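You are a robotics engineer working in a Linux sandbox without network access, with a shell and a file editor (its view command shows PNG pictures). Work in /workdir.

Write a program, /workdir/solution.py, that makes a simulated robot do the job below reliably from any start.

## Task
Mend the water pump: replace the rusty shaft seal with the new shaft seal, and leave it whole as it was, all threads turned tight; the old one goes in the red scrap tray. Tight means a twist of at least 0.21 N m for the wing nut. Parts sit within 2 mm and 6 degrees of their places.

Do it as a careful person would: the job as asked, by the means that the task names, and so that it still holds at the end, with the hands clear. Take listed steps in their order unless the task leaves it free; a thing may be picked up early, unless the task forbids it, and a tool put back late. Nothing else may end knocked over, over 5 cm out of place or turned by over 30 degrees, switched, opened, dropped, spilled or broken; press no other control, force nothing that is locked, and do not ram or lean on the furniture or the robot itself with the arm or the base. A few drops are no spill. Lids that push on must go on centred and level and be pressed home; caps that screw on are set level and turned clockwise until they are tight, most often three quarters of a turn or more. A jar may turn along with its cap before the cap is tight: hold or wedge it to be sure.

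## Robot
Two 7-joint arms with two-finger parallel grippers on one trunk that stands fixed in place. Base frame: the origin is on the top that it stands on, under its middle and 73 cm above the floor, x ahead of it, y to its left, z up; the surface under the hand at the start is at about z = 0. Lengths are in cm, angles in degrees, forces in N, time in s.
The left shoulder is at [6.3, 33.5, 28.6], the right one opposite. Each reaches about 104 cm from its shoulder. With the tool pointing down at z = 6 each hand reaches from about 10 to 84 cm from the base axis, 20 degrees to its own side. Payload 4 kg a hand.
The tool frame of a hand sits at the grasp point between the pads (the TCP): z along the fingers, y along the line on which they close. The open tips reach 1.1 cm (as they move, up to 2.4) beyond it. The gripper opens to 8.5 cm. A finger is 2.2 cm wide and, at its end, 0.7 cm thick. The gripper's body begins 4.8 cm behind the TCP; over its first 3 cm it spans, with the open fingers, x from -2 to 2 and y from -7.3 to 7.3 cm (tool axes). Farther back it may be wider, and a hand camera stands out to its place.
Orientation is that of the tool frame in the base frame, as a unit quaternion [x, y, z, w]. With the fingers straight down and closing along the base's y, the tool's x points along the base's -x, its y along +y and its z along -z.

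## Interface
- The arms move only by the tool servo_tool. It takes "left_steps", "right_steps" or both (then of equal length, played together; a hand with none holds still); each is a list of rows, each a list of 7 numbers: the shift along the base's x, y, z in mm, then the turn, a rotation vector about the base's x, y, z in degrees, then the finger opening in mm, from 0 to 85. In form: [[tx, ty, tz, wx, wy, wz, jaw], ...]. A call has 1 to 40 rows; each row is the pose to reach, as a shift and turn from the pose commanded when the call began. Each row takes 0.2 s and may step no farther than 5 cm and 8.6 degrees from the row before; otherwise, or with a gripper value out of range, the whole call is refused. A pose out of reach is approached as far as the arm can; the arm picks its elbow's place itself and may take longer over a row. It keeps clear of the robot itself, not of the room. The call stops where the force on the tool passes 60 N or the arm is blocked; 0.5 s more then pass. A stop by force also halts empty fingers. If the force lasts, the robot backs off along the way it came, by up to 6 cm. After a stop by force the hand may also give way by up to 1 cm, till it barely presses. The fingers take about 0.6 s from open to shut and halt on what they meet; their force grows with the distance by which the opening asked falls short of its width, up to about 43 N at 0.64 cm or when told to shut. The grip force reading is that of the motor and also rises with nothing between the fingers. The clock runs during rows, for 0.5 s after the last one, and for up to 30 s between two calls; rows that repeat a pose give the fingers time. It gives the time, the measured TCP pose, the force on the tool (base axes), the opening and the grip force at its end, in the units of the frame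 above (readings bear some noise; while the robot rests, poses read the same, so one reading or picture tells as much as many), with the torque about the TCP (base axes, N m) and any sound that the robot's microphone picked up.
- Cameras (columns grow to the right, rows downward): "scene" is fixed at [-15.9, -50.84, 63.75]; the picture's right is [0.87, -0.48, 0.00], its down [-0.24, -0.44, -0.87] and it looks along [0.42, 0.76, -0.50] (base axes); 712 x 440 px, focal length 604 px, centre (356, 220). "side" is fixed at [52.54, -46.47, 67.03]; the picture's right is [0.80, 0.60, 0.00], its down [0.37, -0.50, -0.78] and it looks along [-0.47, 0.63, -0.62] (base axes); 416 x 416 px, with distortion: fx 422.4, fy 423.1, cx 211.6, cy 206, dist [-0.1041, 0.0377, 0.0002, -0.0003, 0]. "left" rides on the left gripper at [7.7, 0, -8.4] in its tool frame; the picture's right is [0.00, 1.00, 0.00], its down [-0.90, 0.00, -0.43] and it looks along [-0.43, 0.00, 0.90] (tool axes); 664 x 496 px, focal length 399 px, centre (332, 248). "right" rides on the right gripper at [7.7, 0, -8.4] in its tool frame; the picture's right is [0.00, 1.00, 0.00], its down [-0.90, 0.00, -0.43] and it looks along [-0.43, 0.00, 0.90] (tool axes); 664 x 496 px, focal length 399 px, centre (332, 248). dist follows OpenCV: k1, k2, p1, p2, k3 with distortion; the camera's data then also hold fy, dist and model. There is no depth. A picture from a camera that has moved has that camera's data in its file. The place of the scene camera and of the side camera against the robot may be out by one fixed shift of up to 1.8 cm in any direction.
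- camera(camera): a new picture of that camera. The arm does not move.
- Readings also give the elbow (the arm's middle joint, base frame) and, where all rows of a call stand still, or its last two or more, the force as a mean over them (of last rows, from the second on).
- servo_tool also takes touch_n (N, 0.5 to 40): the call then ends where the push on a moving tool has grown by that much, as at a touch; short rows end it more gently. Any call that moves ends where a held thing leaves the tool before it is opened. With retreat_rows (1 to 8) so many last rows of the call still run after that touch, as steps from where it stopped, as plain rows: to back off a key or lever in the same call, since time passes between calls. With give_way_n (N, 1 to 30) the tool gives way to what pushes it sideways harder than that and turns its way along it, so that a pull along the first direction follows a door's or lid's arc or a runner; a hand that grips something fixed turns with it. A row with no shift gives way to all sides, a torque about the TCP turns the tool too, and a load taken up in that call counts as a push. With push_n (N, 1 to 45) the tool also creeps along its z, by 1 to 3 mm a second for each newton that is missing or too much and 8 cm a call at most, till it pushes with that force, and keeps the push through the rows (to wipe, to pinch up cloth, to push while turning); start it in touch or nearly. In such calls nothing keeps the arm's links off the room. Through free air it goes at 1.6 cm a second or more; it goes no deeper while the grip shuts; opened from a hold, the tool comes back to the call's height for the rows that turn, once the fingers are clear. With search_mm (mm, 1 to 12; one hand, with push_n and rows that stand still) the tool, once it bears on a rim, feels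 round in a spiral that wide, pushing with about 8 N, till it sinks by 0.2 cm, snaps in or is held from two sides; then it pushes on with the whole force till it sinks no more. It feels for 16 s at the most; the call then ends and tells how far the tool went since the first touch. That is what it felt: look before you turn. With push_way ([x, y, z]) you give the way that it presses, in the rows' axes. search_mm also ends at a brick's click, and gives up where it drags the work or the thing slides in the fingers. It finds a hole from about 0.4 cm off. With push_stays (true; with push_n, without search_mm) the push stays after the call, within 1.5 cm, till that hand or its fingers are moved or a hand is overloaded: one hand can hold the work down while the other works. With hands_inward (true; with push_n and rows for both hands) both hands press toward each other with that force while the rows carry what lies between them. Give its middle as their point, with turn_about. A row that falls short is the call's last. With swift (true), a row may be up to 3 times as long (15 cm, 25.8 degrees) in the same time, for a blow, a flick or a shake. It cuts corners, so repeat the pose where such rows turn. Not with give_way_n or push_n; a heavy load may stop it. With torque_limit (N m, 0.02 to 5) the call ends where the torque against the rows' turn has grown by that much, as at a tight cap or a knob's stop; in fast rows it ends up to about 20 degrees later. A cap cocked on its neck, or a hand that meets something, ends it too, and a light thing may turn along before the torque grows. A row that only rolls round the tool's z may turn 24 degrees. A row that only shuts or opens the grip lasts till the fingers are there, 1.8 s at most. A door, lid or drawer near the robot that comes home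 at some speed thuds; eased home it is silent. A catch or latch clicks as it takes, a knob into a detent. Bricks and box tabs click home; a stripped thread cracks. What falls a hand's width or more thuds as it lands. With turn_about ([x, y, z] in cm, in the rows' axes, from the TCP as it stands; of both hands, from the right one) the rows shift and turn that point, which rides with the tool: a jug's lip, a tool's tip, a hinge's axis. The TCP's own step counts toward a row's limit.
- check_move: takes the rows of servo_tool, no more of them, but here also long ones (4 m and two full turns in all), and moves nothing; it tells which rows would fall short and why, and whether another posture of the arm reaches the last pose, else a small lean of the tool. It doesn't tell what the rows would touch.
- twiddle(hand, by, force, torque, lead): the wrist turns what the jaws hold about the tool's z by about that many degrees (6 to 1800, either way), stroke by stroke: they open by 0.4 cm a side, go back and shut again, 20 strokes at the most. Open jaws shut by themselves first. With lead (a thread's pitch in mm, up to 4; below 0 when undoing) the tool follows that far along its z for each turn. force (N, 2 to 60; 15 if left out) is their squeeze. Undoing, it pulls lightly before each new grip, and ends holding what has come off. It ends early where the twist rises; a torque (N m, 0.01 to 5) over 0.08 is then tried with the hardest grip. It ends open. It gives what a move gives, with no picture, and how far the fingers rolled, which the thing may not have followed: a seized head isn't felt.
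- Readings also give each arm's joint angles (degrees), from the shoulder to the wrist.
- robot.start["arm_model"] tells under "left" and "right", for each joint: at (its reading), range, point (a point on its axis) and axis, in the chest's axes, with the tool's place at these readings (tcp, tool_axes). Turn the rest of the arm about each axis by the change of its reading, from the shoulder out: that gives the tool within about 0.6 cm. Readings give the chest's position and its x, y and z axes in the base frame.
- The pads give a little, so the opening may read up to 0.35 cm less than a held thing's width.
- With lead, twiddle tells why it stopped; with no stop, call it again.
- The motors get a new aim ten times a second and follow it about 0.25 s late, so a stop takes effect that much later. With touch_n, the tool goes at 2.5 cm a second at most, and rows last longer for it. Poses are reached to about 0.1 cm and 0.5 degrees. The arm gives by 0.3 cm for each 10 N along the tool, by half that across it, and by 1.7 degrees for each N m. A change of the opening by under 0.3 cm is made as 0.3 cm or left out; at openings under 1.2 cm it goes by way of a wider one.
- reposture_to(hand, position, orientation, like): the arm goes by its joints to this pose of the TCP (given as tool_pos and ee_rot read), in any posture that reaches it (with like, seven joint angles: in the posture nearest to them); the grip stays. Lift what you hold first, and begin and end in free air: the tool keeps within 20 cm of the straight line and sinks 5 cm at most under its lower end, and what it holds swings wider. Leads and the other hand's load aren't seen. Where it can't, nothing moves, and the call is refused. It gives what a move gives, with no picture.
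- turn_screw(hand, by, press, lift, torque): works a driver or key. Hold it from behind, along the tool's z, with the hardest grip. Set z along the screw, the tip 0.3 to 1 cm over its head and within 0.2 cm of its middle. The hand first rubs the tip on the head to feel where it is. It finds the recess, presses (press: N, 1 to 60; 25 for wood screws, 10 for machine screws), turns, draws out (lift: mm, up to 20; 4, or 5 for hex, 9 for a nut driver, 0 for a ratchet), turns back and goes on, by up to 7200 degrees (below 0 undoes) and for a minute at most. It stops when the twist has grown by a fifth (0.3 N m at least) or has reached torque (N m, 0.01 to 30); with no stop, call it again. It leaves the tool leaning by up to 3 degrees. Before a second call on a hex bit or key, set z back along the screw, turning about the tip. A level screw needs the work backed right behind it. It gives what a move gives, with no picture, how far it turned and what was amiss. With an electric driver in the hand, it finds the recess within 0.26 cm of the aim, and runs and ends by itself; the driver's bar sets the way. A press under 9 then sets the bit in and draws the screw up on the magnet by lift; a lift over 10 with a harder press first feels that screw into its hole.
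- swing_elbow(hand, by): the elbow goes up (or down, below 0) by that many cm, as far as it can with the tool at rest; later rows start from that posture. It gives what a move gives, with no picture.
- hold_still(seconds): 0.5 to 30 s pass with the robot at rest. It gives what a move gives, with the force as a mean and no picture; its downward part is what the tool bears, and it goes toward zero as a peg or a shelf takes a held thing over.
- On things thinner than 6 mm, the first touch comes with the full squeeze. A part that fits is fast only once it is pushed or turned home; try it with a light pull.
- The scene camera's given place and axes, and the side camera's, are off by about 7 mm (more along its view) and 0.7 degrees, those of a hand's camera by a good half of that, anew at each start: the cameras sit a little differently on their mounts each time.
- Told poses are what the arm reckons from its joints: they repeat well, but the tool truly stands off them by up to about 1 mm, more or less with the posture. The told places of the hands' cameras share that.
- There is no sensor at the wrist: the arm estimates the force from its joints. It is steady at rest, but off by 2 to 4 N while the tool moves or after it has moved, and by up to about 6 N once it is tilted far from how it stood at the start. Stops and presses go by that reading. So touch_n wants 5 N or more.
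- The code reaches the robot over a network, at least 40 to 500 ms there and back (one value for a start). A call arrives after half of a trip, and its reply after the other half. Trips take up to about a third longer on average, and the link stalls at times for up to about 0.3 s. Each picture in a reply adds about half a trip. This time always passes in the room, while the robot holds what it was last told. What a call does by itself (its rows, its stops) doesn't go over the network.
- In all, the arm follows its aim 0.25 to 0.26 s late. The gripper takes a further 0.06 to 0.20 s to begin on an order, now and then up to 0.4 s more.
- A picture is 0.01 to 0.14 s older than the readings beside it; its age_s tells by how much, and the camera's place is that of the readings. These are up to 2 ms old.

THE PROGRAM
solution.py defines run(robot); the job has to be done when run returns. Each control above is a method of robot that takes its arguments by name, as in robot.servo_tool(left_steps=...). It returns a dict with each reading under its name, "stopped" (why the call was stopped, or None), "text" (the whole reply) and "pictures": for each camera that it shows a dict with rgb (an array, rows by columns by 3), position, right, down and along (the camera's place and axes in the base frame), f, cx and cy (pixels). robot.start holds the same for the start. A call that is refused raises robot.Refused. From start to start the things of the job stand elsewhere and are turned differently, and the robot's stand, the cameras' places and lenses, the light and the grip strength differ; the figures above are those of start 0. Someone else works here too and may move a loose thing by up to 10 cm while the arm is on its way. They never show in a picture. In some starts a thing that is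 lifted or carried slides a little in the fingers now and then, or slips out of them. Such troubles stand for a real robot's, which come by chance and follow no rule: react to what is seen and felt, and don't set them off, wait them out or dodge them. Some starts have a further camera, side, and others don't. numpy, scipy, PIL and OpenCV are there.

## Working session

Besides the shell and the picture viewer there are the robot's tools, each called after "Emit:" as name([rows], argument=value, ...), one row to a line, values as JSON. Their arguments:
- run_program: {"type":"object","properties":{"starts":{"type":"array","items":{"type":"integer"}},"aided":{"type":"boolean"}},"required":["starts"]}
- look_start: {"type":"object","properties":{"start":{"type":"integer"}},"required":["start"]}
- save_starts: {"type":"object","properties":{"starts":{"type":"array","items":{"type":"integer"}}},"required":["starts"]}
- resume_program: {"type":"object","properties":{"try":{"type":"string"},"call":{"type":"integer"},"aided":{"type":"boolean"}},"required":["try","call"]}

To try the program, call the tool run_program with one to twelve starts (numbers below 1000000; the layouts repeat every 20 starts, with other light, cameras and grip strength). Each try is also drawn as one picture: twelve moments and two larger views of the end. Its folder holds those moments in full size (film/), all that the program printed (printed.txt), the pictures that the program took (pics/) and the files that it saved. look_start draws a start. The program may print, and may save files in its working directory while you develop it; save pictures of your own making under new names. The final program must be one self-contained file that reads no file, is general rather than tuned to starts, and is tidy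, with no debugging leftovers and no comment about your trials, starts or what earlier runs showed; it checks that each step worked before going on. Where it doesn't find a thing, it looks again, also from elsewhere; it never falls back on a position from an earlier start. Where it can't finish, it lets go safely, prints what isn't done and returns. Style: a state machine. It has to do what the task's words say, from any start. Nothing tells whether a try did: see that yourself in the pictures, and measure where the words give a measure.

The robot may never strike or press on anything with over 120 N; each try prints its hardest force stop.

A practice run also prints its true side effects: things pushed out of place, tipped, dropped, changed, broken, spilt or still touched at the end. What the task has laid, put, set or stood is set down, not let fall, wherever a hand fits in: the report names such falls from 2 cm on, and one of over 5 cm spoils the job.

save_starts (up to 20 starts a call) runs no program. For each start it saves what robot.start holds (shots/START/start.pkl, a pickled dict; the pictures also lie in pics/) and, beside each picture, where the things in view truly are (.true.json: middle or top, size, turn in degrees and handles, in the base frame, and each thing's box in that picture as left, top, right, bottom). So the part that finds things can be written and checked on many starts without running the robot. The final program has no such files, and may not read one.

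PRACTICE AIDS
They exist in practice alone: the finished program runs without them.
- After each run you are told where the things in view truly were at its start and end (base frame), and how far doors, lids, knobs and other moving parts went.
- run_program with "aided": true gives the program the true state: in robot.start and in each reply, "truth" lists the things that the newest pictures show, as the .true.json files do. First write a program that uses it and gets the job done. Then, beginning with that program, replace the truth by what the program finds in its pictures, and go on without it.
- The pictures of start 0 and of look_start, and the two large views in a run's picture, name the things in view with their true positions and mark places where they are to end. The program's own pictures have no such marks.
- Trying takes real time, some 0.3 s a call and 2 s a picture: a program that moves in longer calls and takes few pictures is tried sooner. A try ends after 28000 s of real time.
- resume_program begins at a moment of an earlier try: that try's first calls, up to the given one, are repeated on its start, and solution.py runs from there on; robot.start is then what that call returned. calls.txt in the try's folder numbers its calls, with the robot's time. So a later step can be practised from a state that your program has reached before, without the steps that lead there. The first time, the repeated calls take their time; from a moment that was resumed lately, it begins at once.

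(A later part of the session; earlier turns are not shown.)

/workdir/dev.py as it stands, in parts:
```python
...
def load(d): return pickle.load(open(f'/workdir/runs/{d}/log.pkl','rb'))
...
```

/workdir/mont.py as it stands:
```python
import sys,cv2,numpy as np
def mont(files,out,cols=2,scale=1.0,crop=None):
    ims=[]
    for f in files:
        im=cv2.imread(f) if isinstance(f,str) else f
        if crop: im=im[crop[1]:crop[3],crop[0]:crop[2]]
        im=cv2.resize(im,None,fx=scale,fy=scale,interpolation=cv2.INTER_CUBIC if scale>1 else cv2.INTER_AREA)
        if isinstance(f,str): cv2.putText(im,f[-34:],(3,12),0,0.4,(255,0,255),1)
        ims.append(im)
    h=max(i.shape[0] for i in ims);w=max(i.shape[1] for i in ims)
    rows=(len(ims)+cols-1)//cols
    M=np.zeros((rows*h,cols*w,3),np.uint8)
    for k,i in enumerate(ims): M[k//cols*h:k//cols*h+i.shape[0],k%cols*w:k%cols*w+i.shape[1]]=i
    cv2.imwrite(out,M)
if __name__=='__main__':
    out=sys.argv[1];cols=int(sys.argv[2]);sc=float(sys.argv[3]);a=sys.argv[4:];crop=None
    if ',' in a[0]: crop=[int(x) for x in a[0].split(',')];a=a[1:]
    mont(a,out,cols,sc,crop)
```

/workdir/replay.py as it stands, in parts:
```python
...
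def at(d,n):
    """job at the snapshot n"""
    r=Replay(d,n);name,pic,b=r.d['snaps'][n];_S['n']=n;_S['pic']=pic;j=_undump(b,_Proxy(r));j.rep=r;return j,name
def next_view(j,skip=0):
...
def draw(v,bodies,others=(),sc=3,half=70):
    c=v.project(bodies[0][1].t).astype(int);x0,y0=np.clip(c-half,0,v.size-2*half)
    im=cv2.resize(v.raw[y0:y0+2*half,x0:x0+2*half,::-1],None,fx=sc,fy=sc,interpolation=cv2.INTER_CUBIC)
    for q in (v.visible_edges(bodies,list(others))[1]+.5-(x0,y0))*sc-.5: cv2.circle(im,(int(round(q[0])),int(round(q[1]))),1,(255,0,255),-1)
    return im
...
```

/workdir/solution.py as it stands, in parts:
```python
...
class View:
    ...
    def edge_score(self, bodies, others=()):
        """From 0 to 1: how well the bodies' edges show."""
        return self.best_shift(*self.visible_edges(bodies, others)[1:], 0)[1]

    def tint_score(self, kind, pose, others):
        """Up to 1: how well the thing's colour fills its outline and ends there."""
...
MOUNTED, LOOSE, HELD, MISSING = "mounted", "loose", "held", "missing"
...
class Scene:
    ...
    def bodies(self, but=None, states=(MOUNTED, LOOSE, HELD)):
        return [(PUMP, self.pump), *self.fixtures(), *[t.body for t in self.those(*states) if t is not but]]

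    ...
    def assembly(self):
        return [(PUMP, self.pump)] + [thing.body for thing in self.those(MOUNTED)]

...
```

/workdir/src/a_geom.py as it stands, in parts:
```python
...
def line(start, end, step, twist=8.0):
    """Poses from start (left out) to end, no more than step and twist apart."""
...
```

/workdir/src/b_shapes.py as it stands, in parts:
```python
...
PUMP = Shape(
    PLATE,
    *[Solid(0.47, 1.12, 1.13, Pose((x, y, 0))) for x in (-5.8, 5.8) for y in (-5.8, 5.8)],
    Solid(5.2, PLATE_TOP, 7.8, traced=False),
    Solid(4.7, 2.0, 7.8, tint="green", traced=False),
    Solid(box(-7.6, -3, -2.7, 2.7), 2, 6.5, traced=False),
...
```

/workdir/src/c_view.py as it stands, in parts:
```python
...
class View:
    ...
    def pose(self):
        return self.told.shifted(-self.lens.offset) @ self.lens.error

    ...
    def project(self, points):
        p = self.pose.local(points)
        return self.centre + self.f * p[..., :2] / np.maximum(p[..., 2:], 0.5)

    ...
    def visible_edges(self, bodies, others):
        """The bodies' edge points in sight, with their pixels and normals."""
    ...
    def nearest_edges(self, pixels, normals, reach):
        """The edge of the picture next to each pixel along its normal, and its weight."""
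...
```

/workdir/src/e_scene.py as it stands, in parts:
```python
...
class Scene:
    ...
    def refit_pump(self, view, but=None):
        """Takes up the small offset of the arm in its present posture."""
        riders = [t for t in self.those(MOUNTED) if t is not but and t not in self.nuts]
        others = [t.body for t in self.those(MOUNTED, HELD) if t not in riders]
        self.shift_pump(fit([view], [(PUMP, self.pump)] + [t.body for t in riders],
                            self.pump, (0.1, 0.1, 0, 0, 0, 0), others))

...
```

```bash
cd /workdir; cat > pl.sh <<'E'
#!/bin/bash
# compact log
grep . runs/$1/printed.txt | grep -v '^\[\(choose\|plan\)\]' | sed -e 's/; the commanded pose is now the measured one//; s/servo_tool //; s/ cpu[0-9]*//; s/ wing nut/ nut/; s/ l180.0//; s/ (left hand)//; s/the left tool went since the first touch/went/' | cut -c1-${2:-170}
E
chmod +x pl.sh; ./pl.sh 016_start1
```

```text
[survey] #0 t0 left None None (36.63 8.64 42.39 y-0.0 l179.8) w8.50
   pic5 review scrap tray missing -> loose (14.55 11.76 -0.00 y113.5 l0.0) s0.82 err [ 0.05  0.06 -0.  ] ty22 tl0
   pic5 review new seal missing -> loose (31.81 9.56 -0.00 y-0.0 l0.0) s0.78 err [-0.09  0.06 -0.05] ty-160 tl0
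   calibrated left (23.99 -7.01 0.00 y0.1 l0.0) [-0.28  0.33 -0.32] [ 0.01 -0.07  0.24] leaflet (42.36 -14.32 0.00 y6.3 l0.0)
[undo] #17 t47 left first nut bench (26.78 -3.45 24.50 y-115.7) w8.50
   pic6 inspect first nut (23.99 -12.61 14.10 y0.3 l0.0) s0.69 err [-0.01 -0.01  0.05] ty0 tl0
   >> #25 stopped in row 9: the held thing left the tool
   drive 108 left 23 g0.8 0.01 [1.3, -1.4, -1.5]
   pic7 inspect first nut (23.99 -12.62 14.60 y99.4 l0.0) s0.70 err [-0.01 -0.01 -0.15] ty-80 tl0
[approach] #55 t188 left first nut bench (23.97 -12.60 22.30 y-151.3 l179.6) w4.52
   pic8 inspect first nut (23.99 -12.60 14.71 y99.3 l0.0) s0.81 err [-0.01  0.   -0.04] ty-80 tl0
[take] #59 t195 left first nut bench (23.99 -12.62 22.23 y99.4) w4.52
[carry] #64 t205 left first nut bench (23.99 -12.60 21.12 y99.3) w3.16
   pic9 hold True (24.00 -21.97 5.02 y120.8 l0.3) slid [-0.02 -0.    0.  ] [-0.   -0.02 -0.82] s0.78 err [ 0.01 -0.07  0.07] ty-60 tl0
[set_down] #68 t209 left first nut bench (24.00 -22.00 7.62 y120.0) w3.16
   feel short 0.82 at z 2.64 [-0.4, -1.6, -0.1]
[undo] #73 t216 left second nut bench (24.01 -22.02 7.64 y119.2) w4.52
   pic11 inspect second nut (24.00 -1.40 14.16 y0.6 l0.0) s0.64 err [ 0.   -0.    0.11] ty0 tl0
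   pic12 inspect second nut (23.98 -1.40 14.60 y105.2 l0.0) s0.77 err [-0.02 -0.   -0.15] ty106 tl0
[approach] #109 t341 left second nut bench (24.00 -1.40 22.30 y-145.3) w4.49
   pic13 inspect second nut (23.99 -1.40 14.74 y105.9 l0.0) s0.68 err [-0.02  0.   -0.01] ty106 tl0
[take] #113 t348 left second nut bench (23.98 -1.40 22.23 y105.2) w4.49
[carry] #118 t357 left second nut bench (23.99 -1.40 21.12 y105.9) w3.16
   pic14 hold True (33.97 -21.92 4.91 y100.4 l2.0) slid [-0.02  0.    0.09] [ 0.08 -1.88 -0.56] s0.83 err [-0.03  0.05 -0.04] ty100 tl0
[set_down] #121 t362 left second nut bench (34.00 -22.00 7.62 y100.0) w3.16
   feel short 0.78 at z 2.69 [0.0, -1.2, 0.4]
[approach] #126 t369 left cover bench (34.00 -21.96 7.69 y99.4 l178.1) w4.52
   pic16 inspect cover (24.00 -7.02 10.41 y-0.1 l0.0) s0.82 err [ 0.   -0.02  0.01] ty0 tl0
[take] #131 t375 left cover bench (23.99 -7.00 21.90 y90.1) w4.80
[carry] #136 t388 left cover bench (24.00 -7.02 25.00 y89.9) w3.39
   pic17 hold True (39.99 21.03 4.98 y40.2 l0.6) slid [-0.01 -0.    0.04] [ 0.2   1.05 -0.13] s0.78 err [ 0.04 -0.02 -0.03] ty40 tl0
[set_down] #140 t395 left cover bench (40.00 21.00 11.50 y130.0) w3.39
   feel short 0.75 at z 6.48 [-0.4, -0.1, -3.1]
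[approach] #145 t403 left impeller bench (40.05 20.95 11.48 y129.9 l178.9) w4.76
   pic19 inspect impeller (23.99 -7.04 12.18 y-2.4 l0.0) s0.68 err [-0.01 -0.04 -0.07] ty0 tl0
[take] #149 t412 left impeller bench (24.00 -7.02 20.56 y90.1) w3.55
[carry] #154 t421 left impeller bench (23.99 -7.04 20.06 y87.6) w2.18
   pic20 hold True (7.03 -12.95 5.00 y-19.7 l0.2) slid [-0.01 -0.    0.01] [ 0.04 -0.03 -0.21] s0.73 err [ 0.03 -0.05  0.05] ty-18 tl0
[set_down] #157 t425 left impeller bench (7.00 -13.00 8.36 y70.0) w2.18
   feel short 0.80 at z 3.37 [0.4, -0.2, -0.7]
[approach] #162 t433 left rusty seal tray (7.00 -13.00 8.37 y69.8) w3.51
   pic22 inspect rusty seal (23.99 -7.03 10.64 y0.1 l0.0) s0.83 err [-0.01 -0.03 -0.11] ty0 tl0
[take] #167 t440 left rusty seal tray (23.99 -7.57 18.49 y90.1 l165.0) w3.94
[carry] #172 t451 left rusty seal tray (23.99 -7.56 19.49 y90.1 l165.0) w2.57
   pic23 hold True (14.49 11.74 5.45 y-7.9 l0.1) slid [-0.14  0.    0.  ] [-0.01  0.02  0.25] s0.88 err [-0.    0.04 -0.1 ] ty-8 tl0
[set_down] #176 t456 left rusty seal tray (14.42 11.03 8.18 y82.5 l165.0) w2.57
   feel short 0.71 at z 3.06 [1.7, -3.0, 1.3]
[approach] #181 t463 left new seal pump (14.40 10.89 8.06 y82.7 l165.0) w3.98
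[take] #186 t471 left new seal pump (31.92 9.54 7.61 y109.8) w3.98
[carry] #190 t478 left new seal pump (31.89 9.52 4.81 y107.3) w2.57
   pic26 hold True (24.00 -6.84 16.02 y0.2 l6.4) slid [-0.03  0.01  0.2 ] [ 0.07 -6.33  0.03] s0.79 err [-0.02  0.08 -0.14] ty168 tl0
[mount] #194 t484 left new seal pump (23.99 -7.03 18.81 y75.1) w2.57
   feel short 3.52 at z 16.52 [0.4, -0.6, -0.7]
   >> #197 went: [-0.02, -0.02, -0.84]
mount: the left arm fell short
[recover] #198 t508 left new seal pump (24.25 -6.11 18.52 y75.8 l174.3) w2.57
[carry] #200 t511 left new seal pump (24.25 -6.11 21.52 y75.8 l174.3) w2.57
   pic27 hold True (23.98 -7.00 16.23 y-0.5 l0.3) slid [0.04 0.   0.  ] [ 0.02 -0.01  0.36] s0.82 err [-0.01  0.   -0.12] ty168 tl4
[mount] #203 t513 left new seal pump (24.06 -6.82 19.00 y75.1 l173.7) w2.57
   feel short 2.15 at z 15.15 [1.9, -2.4, -1.7]
   >> #206 went: [0.0, 0.01, -1.66] | stopped in row 3: it sank and bears again, or is held from two sides
mount: the left arm fell short
[recover] #210 t530 left new seal pump (24.15 -6.80 17.24 y75.3 l173.4) w3.82
[approach] #213 t532 left impeller pump (24.15 -6.80 22.24 y75.3 l173.4) w3.82
[take] #217 t540 left impeller pump (6.97 -12.97 8.36 y130.4) w3.55
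[carry] #221 t547 left impeller pump (6.98 -12.95 5.56 y130.2) w2.11
   pic30 hold True (23.99 -6.94 16.19 y0.0 l0.2) slid [ 0.03  0.01 -0.  ] [-0.    0.01  0.18] s0.76 err [-0.01 -0.04 -0.06] ty2 tl0
[mount] #225 t552 left impeller pump (24.00 -7.00 19.56 y150.1) w2.11
   feel short 0.47 at z 15.53 [-0.2, 0.3, -0.8]
   pic31 inspect impeller (23.97 -7.01 12.19 y-0.1 l0.0) s0.73 err [-0.03 -0.01 -0.06] ty2 tl0
[approach] #230 t559 left cover pump (23.95 -6.97 20.53 y150.2) w3.47
[take] #234 t567 left cover pump (39.97 21.00 11.49 y-169.8) w4.76
[carry] #238 t575 left cover pump (39.96 20.97 8.70 y-169.6) w3.16
   pic33 hold True (24.05 -7.10 18.00 y-2.2 l0.1) slid [0.13 0.   0.02] [0.06 0.27 2.02] s0.60 err [-0.06 -0.16  0.1 ] ty-7 tl1
[mount] #242 t582 left cover pump (23.97 -7.01 24.50 y150.1) w3.16
   feel short 6.00 at z 22.41 [0.6, -1.1, -4.1]
   >> #245 went: [-0.37, 0.51, -0.56] | stopped in row 3: it sank and bears again, or is held from two sides
[carry] #246 t593 left cover pump (23.48 -6.44 24.51 y153.6 l175.9) w3.12
   pic34 hold True (23.94 -7.00 18.00 y-0.4 l0.3) slid [0.01 0.   0.  ] [-0.06  0.52  0.78] s0.59 err [ 0.03 -0.08  0.1 ] ty-5 tl2
   pic34 review rusty seal loose -> missing (14.47 11.45 0.40 y-3.7 l0.0) s-0.03 
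[mount] #249 t595 left cover pump (23.84 -6.94 24.51 y152.1 l179.7) w3.12
   feel short 5.97 at z 22.39 [1.0, -1.1, -2.8]
   >> #252 went: [-0.38, 0.76, -0.77] | stopped in row 3: it sank and bears again, or is held from two sides
[carry] #253 t608 left cover pump (23.54 -6.24 24.52 y153.7 l174.2) w3.12
   pic35 hold True (23.97 -6.99 18.03 y-0.3 l0.4) slid [ 0.  0. -0.] [-0.11  0.47  0.26] s0.63 err [-0.04 -0.07  0.13] ty-5 tl2
[mount] #256 t610 left cover pump (23.88 -6.95 24.52 y152.9 l179.2) w3.12
   feel short 5.95 at z 22.37 [1.1, -1.4, -2.8]
   >> #259 went: [-0.63, 0.73, -0.77] | stopped in row 3: it sank and bears again, or is held from two sides
[carry] #260 t626 left cover pump (23.32 -6.31 24.52 y153.1 l175.0) w3.12
   pic36 hold True (24.11 -7.07 18.03 y0.7 l2.6) slid [0.05 0.02 0.01] [-0.63  2.67 -0.52] s0.63 err [ 0.01 -0.1   0.08] ty-4 tl3
[mount] #263 t629 left cover pump (23.92 -6.96 24.52 y153.1 l178.7) w3.12
   feel short 5.93 at z 22.36 [-0.1, -1.8, -3.3]
   >> #266 went: [-0.42, -0.07, -0.62] | stopped in row 3: it sank and bears again, or is held from two sides
[carry] #267 t642 left cover pump (23.63 -7.15 24.53 y156.7 l175.9) w3.16
   pic37 hold True (24.34 -7.12 18.13 y-4.6 l3.5) slid [ 0.17 -0.03 -0.09] [1.68 3.43 4.43] s0.80 err [-0.04 -0.    0.05] ty-5 tl4
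[mount] #270 t644 left cover pump (24.02 -7.03 24.53 y152.6 l176.0) w3.16
   feel short 0.49 at z 16.85 [0.9, -2.6, -2.9]
   pic38 inspect cover (23.95 -7.01 10.42 y-0.1 l0.0) s0.83 err [-0.05 -0.    0.02] ty0 tl0
[search] #275 t654 left rusty seal tray (24.06 -7.00 21.85 y157.1 l172.6) w4.72
   pic39 review rusty seal missing -> loose (14.45 11.54 0.40 y2.6 l0.0) s0.78 err [-0.05  0.04 -0.05] ty-8 tl0
[approach] #279 t661 left first nut pump (19.38 6.54 23.28 y135.0) w8.50
[take] #284 t669 left first nut pump (23.92 -22.01 7.62 y119.9) w4.52
[carry] #288 t675 left first nut pump (23.95 -22.00 4.82 y119.4) w3.16
   pic41 hold True (23.92 -12.62 17.98 y-163.6 l0.3) slid [-0.03  0.01  0.  ] [-0.01 -0.02  2.25] s0.78 err [ 0.03 -0.02  0.03] ty19 tl1
[mount] #292 t682 left first nut pump (23.96 -12.61 20.62 y-161.3) w3.16
   feel short 0.51 at z 17.33 [1.4, -1.0, -0.8]
   pic42 inspect first nut (23.98 -12.60 14.66 y-159.0 l0.0) s0.71 err [-0.03  0.   -0.09] ty21 tl0
[start_thread] #297 t689 left first nut pump (24.01 -12.60 22.33 y-159.1) w4.52
   pic43 inspect first nut (23.99 -12.62 14.65 y-158.7 l0.0) s0.70 err [-0.01 -0.02 -0.1 ] ty21 tl0
   pic44 inspect first nut (23.98 -12.61 14.66 y13.8 l0.0) s0.73 err [-0.01 -0.01  0.01] ty-167 tl0
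[run_down] #310 t707 left first nut pump (23.99 -12.62 21.13 y13.7) w4.52
   pic45 inspect first nut (24.02 -12.62 14.67 y13.8 l0.0) s0.75 err [ 0.02 -0.02  0.02] ty-167 tl0
   pic46 inspect first nut (23.97 -12.62 14.26 y-54.5 l0.0) s0.70 err [-0.03 -0.02  0.01] ty126 tl0
[tighten] #337 t794 left first nut pump (24.02 -12.62 21.80 y13.7) w4.49
   pic47 inspect first nut (23.94 -12.62 14.22 y-54.0 l0.0) s0.65 err [-0.05 -0.02 -0.03] ty126 tl0
   drive -12 left -0 g9.5 0.22 [3.8, -3.2, 0.1]
   drive -4 left 0 g10.6 0.28 [2.3, 0.0, -1.1]
   drive -4 left 0 g11.6 0.27 [3.7, -0.5, -1.2]
   drive -4 left 0 g12.8 0.29 [2.7, 0.1, -0.9]
   pic48 inspect first nut (23.96 -12.62 14.11 y166.7 l0.0) s0.64 err [-0.04 -0.02  0.06] ty-13 tl0
[approach] #400 t865 left second nut pump (23.94 -12.62 21.62 y46.7) w4.56
[take] #404 t873 left second nut pump (33.94 -22.03 7.62 y99.8) w4.56
[carry] #408 t879 left second nut pump (33.98 -22.02 4.82 y99.9) w3.16
   pic50 hold True (23.95 -1.39 17.99 y25.2 l0.1) slid [-0.03  0.01  0.  ] [-0.   -0.   -0.73] s0.74 err [0.05 0.01 0.04] ty25 tl1
   pic50 review scrap tray loose -> loose (14.56 11.44 -0.02 y112.4 l0.2) s0.78 err [ 0.06 -0.26 -0.02] ty22 tl0
[mount] #412 t886 left second nut pump (23.95 -1.44 20.62 y24.6) w3.16
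   feel short 1.44 at z 18.26 [0.1, -1.0, 0.2]
   >> #415 went: [0.0, 0.02, -0.06] | stopped in row 3: it sank and bears again, or is held from two sides
mount: the second nut is not on the pump
[recover] #418 t900 left second nut pump (24.01 -1.41 22.26 y24.0 l178.9) w4.52
dev stop
```

```bash
cd /workdir && for r in 2 7; do ./pl.sh 016_start$r | grep -v '^\[\(approach\|take\|set_down\)' | grep -v 'feel short 0\.' | awk '/new seal pump/{f=1} f||/hold|>>|: /' ; done
```

```text
   >> #25 stopped in row 7: the held thing left the tool
   pic10 hold True (13.98 -11.96 5.00 y40.0 l0.1) slid [0.04 0.04 0.  ] [ 0.   -0.02 -0.21] s0.77 err [-0.02  0.04  0.05] ty40 tl0
   >> #84 stopped in row 11: the held thing left the tool
   pic15 hold True (29.03 3.09 5.02 y-121.1 l0.1) slid [0.05 0.03 0.  ] [-0.   -0.03  1.04] s0.77 err [-0.06  0.09 -0.03] ty-120 tl0
   pic18 hold True (51.07 20.01 4.95 y60.1 l0.4) slid [-0.05  0.03  0.01] [-0.13 -0.26 -0.29] s0.79 err [-0.04  0.08 -0.05] ty60 tl1
   pic21 hold True (25.96 -27.99 5.00 y-59.6 l0.1) slid [-0.06  0.02  0.  ] [-0.    0.05 -0.61] s0.69 err [0.06 0.11 0.05] ty-58 tl0
   pic24 hold True (32.59 18.46 5.14 y37.7 l2.4) slid [-0.15  0.03  0.22] [ 0.08 -2.25  0.01] s0.81 err [ 0.08 -0.01 -0.22] ty38 tl0
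[carry] #190 t506 left new seal pump (12.90 -2.56 4.80 y-152.7) w2.41
   pic27 hold True (28.94 -11.89 16.16 y80.2 l0.2) slid [-0.06  0.01  0.  ] [-0.   -0.02 -0.  ] s0.75 err [-0.06  0.11  0.01] ty164 tl0
[mount] #194 t511 left new seal pump (28.98 -11.91 18.81 y-129.9) w2.41
mount: the left arm fell short
[recover] #200 t522 left new seal pump (28.98 -11.83 16.86 y-129.7 l179.9) w3.89
[carry] #212 t542 left impeller pump (26.03 -27.96 5.56 y119.8) w2.18
   pic30 hold True (28.89 -11.89 16.20 y0.6 l0.2) slid [-0.04  0.03  0.  ] [ 0.02 -0.03 -0.5 ] s0.76 err [-0.    0.11  0.05] ty2 tl0
[mount] #216 t548 left impeller pump (28.94 -11.90 19.56 y-179.9) w2.18
   pic31 inspect impeller (28.97 -11.89 12.18 y-0.2 l0.0) s0.71 err [-0.03  0.11 -0.07] ty2 tl0
[carry] #231 t576 left cover pump (50.98 19.99 8.70 y-29.6 l179.8) w3.40
   pic33 hold True (28.96 -11.90 18.02 y0.2 l0.3) slid [-0.03  0.03 -0.  ] [ 0.06  0.19 -0.03] s0.76 err [-0.02  0.1   0.03] ty0 tl0
[mount] #234 t583 left cover pump (28.97 -11.89 24.50 y-89.9) w3.40
   pic34 inspect cover (28.94 -11.87 10.38 y0.2 l0.0) s0.83 err [-0.06  0.12 -0.02] ty0 tl0
[carry] #248 t609 left first nut pump (14.02 -12.02 4.82 y-140.5) w3.15
   pic36 hold True (28.98 -17.45 18.02 y21.8 l0.2) slid [-0.    0.03  0.  ] [-0.01 -0.    0.02] s0.76 err [-0.02  0.05  0.07] ty22 tl0
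[mount] #252 t614 left first nut pump (28.95 -17.47 20.62 y-158.3) w3.15
   pic37 inspect first nut (28.97 -17.47 14.66 y22.9 l0.0) s0.68 err [-0.03  0.13 -0.09] ty22 tl0
[start_thread] #257 t622 left first nut pump (28.97 -17.42 22.34 y-158.3) w4.51
   pic38 inspect first nut (28.99 -17.46 14.65 y22.8 l0.0) s0.68 err [-0.01  0.14 -0.1 ] ty22 tl0
   pic39 inspect first nut (29.03 -17.45 14.63 y15.6 l0.0) s0.70 err [ 0.04  0.15 -0.02] ty-165 tl0
[run_down] #270 t642 left first nut pump (28.99 -17.46 21.12 y16.7) w4.51
   pic40 inspect first nut (29.03 -17.49 14.61 y15.6 l0.0) s0.76 err [ 0.03  0.11 -0.04] ty-165 tl0
   pic41 inspect first nut (29.03 -17.45 14.24 y-51.5 l0.0) s0.64 err [ 0.03  0.14 -0.01] ty129 tl0
[tighten] #297 t733 left first nut pump (29.03 -17.49 21.74 y16.8) w4.48
   pic42 inspect first nut (28.97 -17.46 14.20 y-50.6 l0.0) s0.57 err [-0.03  0.14 -0.05] ty129 tl0
   drive -12 left 0 g2.6 0.24 [2.5, 1.1, -1.7]
   drive -12 left 0 g5.6 0.34 [2.0, 0.0, -1.4]
   drive -4 left 0 g7.1 0.34 [-1.7, 0.6, -2.1]
   drive -4 left 0 g10.0 0.44 [1.6, 2.8, -1.8]
   drive -4 left 0 g10.5 0.55 [1.8, 0.7, -3.6]
   drive -4 left 0 g11.1 0.46 [2.2, 2.0, -3.3]
   drive -4 left 0 g12.0 0.46 [1.8, 1.7, -1.8]
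   pic43 inspect first nut (29.03 -17.49 14.08 y171.7 l0.0) s0.67 err [0.02 0.11 0.03] ty-8 tl0
[carry] #371 t830 left second nut pump (28.97 3.04 4.82 y-118.9) w3.15
   pic45 hold True (28.98 -6.27 18.04 y-152.0 l0.2) slid [-0.03  0.02  0.  ] [ 0.03  0.   -0.46] s0.75 err [-0.02  0.02  0.09] ty-153 tl2
[mount] #375 t835 left second nut pump (29.00 -6.29 20.62 y-152.5) w3.15
   pic46 inspect second nut (28.96 -6.27 14.64 y-152.6 l0.0) s0.77 err [-0.04  0.13 -0.11] ty-153 tl0
[start_thread] #380 t842 left second nut pump (28.98 -6.24 22.37 y-153.0) w4.51
   pic47 inspect second nut (28.97 -6.27 14.63 y-153.1 l0.0) s0.76 err [-0.04  0.13 -0.12] ty-153 tl0
   pic48 inspect second nut (29.03 -6.31 14.59 y22.7 l0.0) s0.71 err [ 0.03  0.09 -0.06] ty23 tl0
[run_down] #393 t861 left second nut pump (28.97 -6.27 21.10 y22.5) w4.51
   pic49 inspect second nut (29.12 -6.33 14.76 y28.0 l0.0) s0.52 err [0.12 0.07 0.11] ty23 tl0
run_down: the second nut is not on the pump
[recover] #420 t955 left second nut pump (29.12 -6.33 21.89 y22.5) w4.55
[search] #423 t959 left second nut pump (29.12 -6.33 26.89 y22.5) w4.55
search: the pictures of the pump do not agree
[recover] #472 t1066 right second nut pump (32.43 -9.06 24.31 y97.6) w8.51
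   pic65 review scrap tray loose -> loose (32.42 18.03 -0.00 y98.2 l0.0) s0.53 err [-0.18 -0.57 -0.  ] ty8 tl0
   pic65 review rusty seal loose -> loose (32.41 17.47 0.40 y74.7 l0.0) s0.77 err [-0.09 -1.23 -0.05] ty38 tl0
dev stop
   >> #25 stopped in row 7: the held thing left the tool
   pic9 hold True (22.03 -1.99 5.16 y96.1 l3.0) slid [-0.02  0.02 -0.16] [-2.27 -1.89  3.94] s0.79 err [-0.01 -0.07  0.01] ty-80 tl7
   pic14 hold True (25.97 6.07 5.02 y119.7 l0.1) slid [-0.07 -0.02 -0.  ] [-0.    0.    0.32] s0.79 err [-0.03  0.07 -0.03] ty120 tl0
   pic17 hold True (38.95 14.06 4.83 y40.3 l0.2) slid [-0.04 -0.02  0.14] [-0.03  0.1  -0.39] s0.56 err [ 0.12 -0.12  0.03] ty33 tl0
   pic20 hold True (26.01 -32.86 4.99 y-0.5 l0.1) slid [-0.12 -0.02  0.  ] [ 0.02 -0.03  0.35] s0.73 err [ 0.    0.04 -0.06] ty2 tl0
   pic23 hold True (14.21 12.93 5.44 y8.7 l2.8) slid [-0.06  0.01  0.03] [ 0.28 -2.76 -0.42] s0.86 err [-0.09  0.09 -0.11] ty-8 tl3
[carry] #194 t504 left new seal pump (4.02 -16.07 4.81 y-10.7) w2.56
   pic26 hold True (19.10 -17.07 16.24 y100.1 l0.3) slid [-0.05 -0.02  0.  ] [ 0.   -0.   -0.01] s0.73 err [-0.   -0.07 -0.01] ty-34 tl0
[mount] #197 t510 left new seal pump (19.03 -17.06 18.81 y55.0) w2.56
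mount: the left arm fell short
[recover] #203 t522 left new seal pump (19.01 -17.03 17.12 y55.0 l179.7) w3.83
[carry] #214 t540 left impeller pump (26.04 -33.02 5.56 y75.1 l179.9) w2.04
   pic29 hold True (18.99 -17.17 16.18 y4.4 l0.3) slid [ 0.11 -0.02  0.01] [ 0.01 -0.06 -4.28] s0.69 err [-0.02 -0.08  0.03] ty7 tl0
   pic29 review first nut loose -> loose (22.02 -1.34 0.00 y88.7 l0.0) s0.47 err [-0.08  0.57 -0.05] ty-76 tl0
[mount] #218 t545 left impeller pump (19.03 -17.03 19.56 y75.0) w2.04
   pic30 inspect impeller (19.04 -17.05 12.20 y0.3 l0.0) s0.70 err [ 0.04 -0.05 -0.05] ty2 tl0
[carry] #232 t569 left cover pump (39.03 13.98 8.69 y159.8) w3.35
   pic32 hold True (19.07 -17.06 18.09 y0.5 l0.7) slid [ 0.02 -0.04 -0.04] [ 0.23  0.53 -0.4 ] s0.64 err [ 0.04 -0.14 -0.02] ty-7 tl0
   pic32 review first nut loose -> missing (22.02 -1.34 0.00 y88.7 l0.0) s0.06 err [-0.08  0.57 -0.05] ty-76 tl0
[mount] #236 t576 left cover pump (19.04 -17.05 24.50 y120.0) w3.35
   feel short 5.91 at z 22.27 [-1.7, 0.3, -1.2]
   >> #239 went: [0.51, -0.28, -0.56] | stopped in row 3: it sank and bears again, or is held from two sides
[carry] #240 t588 left cover pump (19.58 -17.40 24.46 y119.1 l178.7) w3.31
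   pic33 hold True (18.90 -16.69 18.03 y-3.2 l4.3) slid [-0.11  0.   -0.03] [-0.21 -4.07  3.38] s0.76 err [ 0.11 -0.03 -0.03] ty-3 tl5
[mount] #243 t590 left cover pump (19.06 -17.07 24.46 y119.6 l179.4) w3.31
   pic34 inspect cover (19.06 -17.04 10.41 y0.5 l0.0) s0.82 err [ 0.06 -0.05  0.01] ty0 tl0
[search] #248 t600 left first nut pump (18.99 -16.94 21.82 y123.0 l176.5) w4.76
   pic35 review first nut missing -> loose (22.15 -1.93 -0.00 y104.6 l0.0) s0.76 err [ 0.05 -0.03 -0.05] ty-76 tl0
[carry] #260 t618 left first nut pump (22.12 -1.89 4.82 y104.8) w3.16
   pic37 hold True (19.06 -22.62 17.96 y-170.8 l0.1) slid [-0.03 -0.01  0.  ] [ 0.   -0.    1.44] s0.81 err [-0.04 -0.03 -0.09] ty10 tl0
[mount] #264 t625 left first nut pump (19.06 -22.64 20.62 y-169.5) w3.16
   feel short 1.42 at z 18.24 [-2.1, 1.1, 0.8]
   >> #267 went: [-0.07, 0.04, -0.95] | stopped in row 3: it sank and bears again, or is held from two sides
   pic38 inspect first nut (19.04 -22.67 14.72 y-169.9 l0.0) s0.74 err [ 0.04 -0.07 -0.03] ty12 tl0
[start_thread] #270 t635 left first nut pump (19.01 -22.62 22.26 y-168.3 l179.8) w4.52
   pic39 inspect first nut (19.04 -22.66 14.71 y-170.5 l0.0) s0.74 err [ 0.04 -0.06 -0.04] ty12 tl0
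   pic40 inspect first nut (19.02 -22.65 14.63 y7.5 l0.0) s0.75 err [ 0.03 -0.05 -0.02] ty-173 tl0
[run_down] #283 t653 left first nut pump (19.04 -22.66 21.18 y5.4) w4.52
   pic41 inspect first nut (19.04 -22.66 14.70 y6.5 l0.0) s0.70 err [ 0.04 -0.06  0.05] ty-173 tl0
   pic42 inspect first nut (19.04 -22.67 14.21 y-63.3 l0.0) s0.69 err [ 0.05 -0.07 -0.04] ty117 tl0
[tighten] #311 t748 left first nut pump (19.04 -22.66 21.83 y5.4) w4.52
   pic43 inspect first nut (19.04 -22.63 14.23 y-63.0 l0.0) s0.67 err [ 0.04 -0.04 -0.02] ty117 tl0
   drive -12 left -0 g4.1 0.34 [-1.9, -1.5, 0.4]
   drive -4 left 0 g4.6 0.32 [-1.4, 0.6, 0.7]
   drive -4 left 0 g5.7 0.41 [-0.9, 0.1, 1.0]
   drive -4 left 0 g7.5 0.27 [-1.2, 1.1, 1.6]
   drive -4 left -0 g7.3 0.31 [-0.9, 1.6, 0.8]
   drive -4 left 0 g9.1 0.4 [-2.0, 0.3, 1.5]
   drive -4 left 0 g9.7 0.46 [-1.4, 0.0, 1.2]
   drive -4 left 0 g11.1 0.45 [0.2, 0.6, 1.1]
   drive -4 left -0 g12.1 0.57 [-2.3, -0.5, 1.2]
   pic44 inspect first nut (19.03 -22.63 14.06 y160.9 l0.0) s0.67 err [ 0.03 -0.03  0.01] ty-19 tl0
[carry] #386 t838 left second nut pump (26.02 5.97 4.82 y120.5) w3.16
   pic46 hold True (19.01 -11.42 18.01 y13.6 l0.1) slid [-0.03 -0.02  0.  ] [ 0.   -0.04  0.1 ] s0.76 err [ 0.01 -0.02 -0.04] ty13 tl0
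[mount] #390 t845 left second nut pump (19.03 -11.43 20.62 y13.5) w3.16
   pic47 inspect second nut (19.02 -11.45 14.70 y13.8 l0.0) s0.75 err [ 0.03 -0.05 -0.05] ty13 tl0
[start_thread] #395 t851 left second nut pump (18.99 -11.44 22.31 y13.6) w4.52
   pic48 inspect second nut (19.03 -11.43 14.70 y12.3 l0.0) s0.76 err [ 0.03 -0.03 -0.05] ty13 tl0
   pic49 inspect second nut (19.01 -11.47 14.67 y9.6 l0.0) s0.69 err [ 0.01 -0.07  0.02] ty-171 tl0
[run_down] #409 t876 left second nut pump (19.03 -11.43 21.18 y8.5) w4.52
   pic50 inspect second nut (18.88 -11.59 14.88 y3.4 l0.0) s0.43 err [-0.12 -0.19  0.23] ty-171 tl0
run_down: the second nut is not on the pump
[recover] #436 t962 left second nut pump (18.88 -11.59 22.01 y8.5) w4.49
[search] #439 t966 left second nut pump (18.88 -11.59 22.01 y8.5) w4.49
search: the pictures of the pump do not agree
[recover] #488 t1070 right second nut pump (21.36 -14.62 24.50 y105.8) w8.52
   pic66 review scrap tray loose -> loose (14.57 11.98 -0.01 y67.6 l0.2) s0.70 err [ 0.27 -1.02 -0.01] ty-22 tl0
   pic66 review rusty seal loose -> loose (14.43 11.99 0.40 y-2.0 l0.0) s0.70 err [ 0.13 -0.81 -0.05] ty-9 tl0
dev stop
```

```bash
cd /workdir && cat > t6.py <<'E'
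from replay import *
ims=[]
for d,n,skip in (('016_start2',393,0),('016_start2',393,1),('016_start7',409,0),('016_start7',409,1),('016_start1',412,0),('016_start1',310,1)):
    j,_=at(d,n);v=next_view(j,skip);sc=j.scene;t=j.thing
    if t.state==HELD: t.pose=j.goal;t.state=MOUNTED
    print(v.file,v.edge_score([t.body],sc.bodies(t)),v.tint_score(t.kind,t.pose,sc.bodies(t)))
    ims.append(draw(v,[t.body]+[b for b in sc.assembly() if b[1] is not t.pose],sc=1.5,half=200))
mont(ims,'/tmp/m.png',3)
E
python3 t6.py; cat > calls.py <<'E'
import sys,pickle,numpy as np
from scipy.spatial.transform import Rotation as R
np.set_printoptions(suppress=True,precision=2,linewidth=200)
L=pickle.load(open(f'/workdir/runs/{sys.argv[1]}/log.pkl','rb'))['log']
for i in range(int(sys.argv[2]),int(sys.argv[3])+1):
    n,a,r=L[i-1];h='right' if 'right_steps' in a or a.get('hand')=='right' else 'left';s=a.get(h+'_steps')
    o={k:v for k,v in a.items() if 'steps' not in k and k not in('like','orientation','push_way','hand','position')}
    if isinstance(r,str) or n in('camera','check_move'): print(i,n,o,r if isinstance(r,str) else '');continue
    m=R.from_quat(r[h+'_ee_rot']).as_matrix()
    print(i,n[:5],(len(s),*np.round(s[-1],1).tolist()) if s else '',o or '','->t%.0f'%r['t'],r[h+'_tool_pos'],'ax',np.degrees(m[:2,2]).round(1),'y%.1f'%np.degrees(np.arctan2(-m[0,1],m[1,1])),'F',r[h+'_contact_force'],'w',r[h+'_width'],'g',r[h+'_grasp_force'],(r['stopped'] or '')[:40])
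E
python3 calls.py 016_start1 122 125; python3 calls.py 016_start2 195 200; python3 calls.py 016_start1 195 198;  python3 calls.py 016_start1 413 417; grep -n "def feel" -A7 solution.py
```

```text
/workdir/runs/016_start2/pics/445_left.png 0.5028649683665107 0.7589743589743589
/workdir/runs/016_start2/pics/470_left.png 0.03220446577948593 0.333676922762459
/workdir/runs/016_start7/pics/461_left.png 0.5380130990945771 0.7422680412371134
/workdir/runs/016_start7/pics/486_left.png 0.0919119156053275 0.28340371392994423
/workdir/runs/016_start1/pics/467_left.png 0.19517043991239372 0.3601419601419602
/workdir/runs/016_start1/pics/384_left.png 0.0577165829521089 0.2782254524169553
122 servo (1, 0.0, 0.4, -14.1, -1.9, -0.2, -0.6, 0.0)  ->t363 [34.0, -21.99, 6.3] ax [ 0.1 -1.6] y99.3 F [0.2, -1.1, -2.2] w 3.16 g 37.2 
123 servo (13, 0.0, 0.0, -43.0, 0.0, 0.0, 0.0, 0.0) {'touch_n': 6} ->t366 [33.99, -21.96, 2.69] ax [ 0.1 -1.6] y99.3 F [0.0, -1.2, 0.4] w 3.16 g 36.9 stopped in row 13 (left hand): the force
124 servo (2, 0.0, 0.0, 0.0, 0.0, 0.0, 0.0, 45.0)  ->t368 [33.99, -21.96, 2.69] ax [ 0.1 -1.6] y99.3 F [0.1, -1.3, 0.3] w 4.52 g 0.0 
125 servo (3, 0.0, 0.0, 50.0, 0.0, 0.0, 0.0, 45.0)  ->t369 [33.94, -21.89, 7.68] ax [ 0.2 -1.7] y99.3 F [0.3, -0.5, -0.4] w 4.52 g 0.1 
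195 servo (2, -0.0, 0.6, -14.0, 0.0, -0.0, -0.0, 0.0)  ->t513 [28.95, -11.85, 17.41] ax [-0.1 -0. ] y-129.7 F [2.1, -0.9, -1.5] w 2.41 g 38.6 
196 servo (14, 0.0, 0.0, -46.0, 0.0, 0.0, 0.0, 0.0) {'touch_n': 7} ->t517 [28.99, -11.87, 13.32] ax [-0.1 -0. ] y-129.7 F [2.1, -1.4, -1.8] w 2.41 g 38.5 stopped in row 14 (left hand): the force
197 servo (6, 0.0, 0.0, 0.0, 0.0, 0.0, 0.0, 0.0) {'push_n': 25} ->t518 [28.99, -11.88, 13.31] ax [ 0.  -0.1] y-129.7 F [-2.1, 7.0, 24.6] w 2.41 g 37.6 
198 servo (1, 0.0, 0.0, 0.5, 0.0, 0.0, 0.0, 0.0)  ->t519 [29.0, -11.89, 13.31] ax [ 0.  -0.1] y-129.7 F [-2.2, 6.8, 24.9] w 2.41 g 37.8 
199 servo (2, 0.0, 0.0, 0.0, 0.0, 0.0, 0.0, 38.5)  ->t521 [28.99, -11.86, 13.3] ax [-0.1 -0. ] y-129.7 F [2.1, -1.5, -2.4] w 3.89 g 0.0 
200 servo (3, 0.0, 0.0, 50.0, 0.0, 0.0, 0.0, 38.5)  ->t522 [28.98, -11.83, 16.86] ax [ 0.  -0.1] y-129.7 F [0.4, 0.0, -2.3] w 3.89 g 0.1 
195 servo (2, 0.7, 2.1, -12.1, -6.1, 1.7, 0.0, 0.0)  ->t487 [24.04, -6.86, 17.64] ax [-1.6 -6. ] y75.1 F [0.7, -1.1, -0.3] w 2.57 g 37.0 
196 servo (14, 0.0, 0.0, -46.0, 0.0, 0.0, 0.0, 0.0) {'touch_n': 7} ->t488 [24.09, -6.76, 16.52] ax [-1.7 -5.9] y75.1 F [0.4, -0.6, -0.7] w 2.57 g 37.2 stopped in row 6 (left hand): the force 
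197 servo (3, 0.0, 0.0, 0.0, 0.0, 0.0, 0.0, 0.0) {'push_n': 8, 'search_mm': 4} ->t507 [24.08, -6.78, 14.79] ax [-1.5 -6.3] y75.5 F [-1.7, -8.3, 5.8] w 2.57 g 36.9 
198 servo (6, 0.0, 0.0, 42.1, 0.0, 0.0, 0.0, 0.0)  ->t508 [24.25, -6.11, 18.52] ax [-1.6 -5.4] y75.8 F [0.9, -1.2, -1.2] w 2.57 g 36.9 
413 servo (2, 0.5, -0.6, -14.0, -0.0, -0.0, -0.7, 0.0)  ->t889 [23.96, -1.48, 19.19] ax [ 0.2 -0.1] y24.0 F [0.8, -0.5, 0.5] w 3.16 g 36.4 
414 servo (7, 0.0, 0.0, -24.0, 0.0, 0.0, 0.0, 0.0) {'touch_n': 7} ->t890 [24.01, -1.54, 18.26] ax [ 0.2 -0.1] y24.0 F [0.1, -1.0, 0.2] w 3.16 g 36.4 stopped in row 5 (left hand): the force 
415 servo (3, 0.0, 0.0, 0.0, 0.0, 0.0, 0.0, 0.0) {'push_n': 8, 'search_mm': 4} ->t898 [24.01, -1.41, 17.26] ax [ 0.6 -0.9] y24.0 F [2.0, -2.5, 1.3] w 3.16 g 36.6 stopped in row 3 (left hand): it sank an
416 servo (2, 0.0, 0.0, 0.0, 0.0, 0.0, 0.0, 45.0)  ->t899 [24.01, -1.41, 17.25] ax [ 0.6 -0.9] y24.0 F [1.4, -2.6, 1.0] w 4.52 g 0.1 
417 servo (3, 0.0, 0.0, 50.0, 0.0, 0.0, 0.0, 45.0)  ->t900 [23.99, -1.37, 22.3] ax [ 0.6 -0.9] y24.0 F [0.7, -1.3, -0.9] w 4.52 g 0.0 
726:    def feel(self, z, force):
727-        """Goes straight up or down to height z or to a touch; tells how far short it ended."""
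728-        start = self.pose
729-        self.follow(line(start, start.at_height(z), 0.35), touch_n=force)
730-        self.pose = start.at_height(self.pose.t[2])
731-        return abs(self.pose.t[2] - z)
732-
733-    def press(self, force, rows=6, **options):
```

View /tmp/m.png

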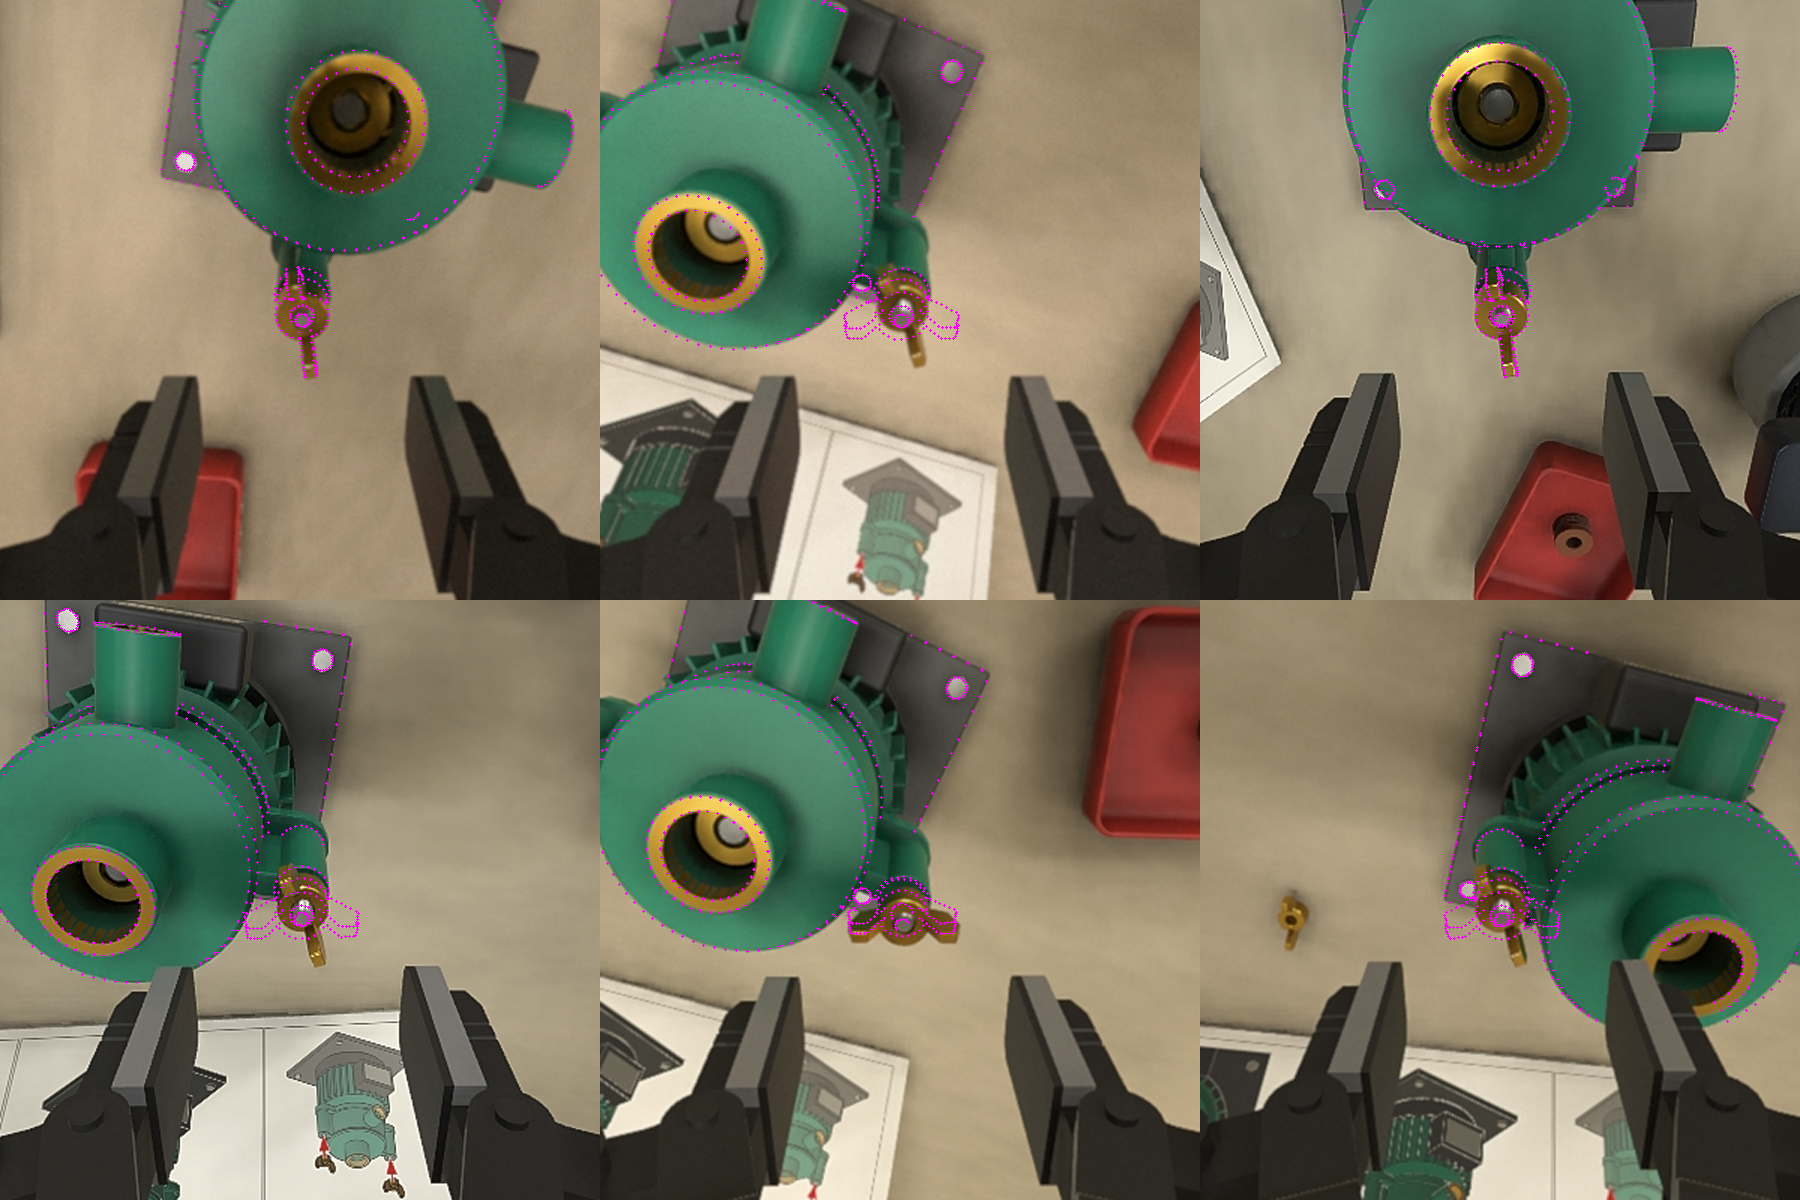

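```bash
cd /workdir && cat > t6.py <<'E'
from replay import *
ims=[]
for d,n,skip in (('016_start2',393,0),('016_start7',409,0),('016_start1',412,0)):
    j,_=at(d,n);v=next_view(j,skip);sc=j.scene;t=j.thing
    if t.state==HELD: t.pose=j.goal;t.state=MOUNTED
    B=[sc.cover.body,(PUMP,sc.pump),sc.impeller.body,sc.new_seal.body];O=[n.body for n in sc.nuts]
    P,px,N=v.visible_edges(B,O);F,w=v.nearest_edges(px,N,5)
    s=2;c=v.project(sc.cover.middle).astype(int);x0,y0=np.clip(c-165,0,v.size-330)
    im=cv2.resize(v.raw[y0:y0+330,x0:x0+330,::-1],None,fx=s,fy=s,interpolation=cv2.INTER_CUBIC)
    for a,b,k in zip(px,F,w):
        q=lambda p:tuple(int(round(u)) for u in (p+.5-(x0,y0))*s-.5)
        if k>.2: cv2.line(im,q(a),q(b),(0,0,255),1)
        cv2.circle(im,q(a),1,(255,0,255),-1)
    ims.append(im);p=sc.pump;e=v.edge_score(B,O);sc.refit_pump(v,t);print(sc.pump.t-p.t,e,v.edge_score([sc.cover.body,(PUMP,sc.pump),sc.impeller.body,sc.new_seal.body],O),len(P),sc.cover.pose.t-sc.pump.t,sc.impeller.pose.t-sc.pump.t)
mont(ims,'/tmp/m.png',3)
E
python3 t6.py
```

```text
[ 0.09 -0.01  0.  ] 0.6270865440469936 0.44462571897541375 454 [ 0.    0.   10.35] [ 0.    0.   12.15]
[-0.13 -0.12  0.  ] 0.6126166191225786 0.28043271421432786 426 [ 0.    0.   10.41] [ 0.   0.  12.2]
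[ 0.03 -0.23  0.  ] 0.7733983972763894 0.2691143771509886 531 [ 0.    0.   10.34] [ 0.   0.  12.1]
```

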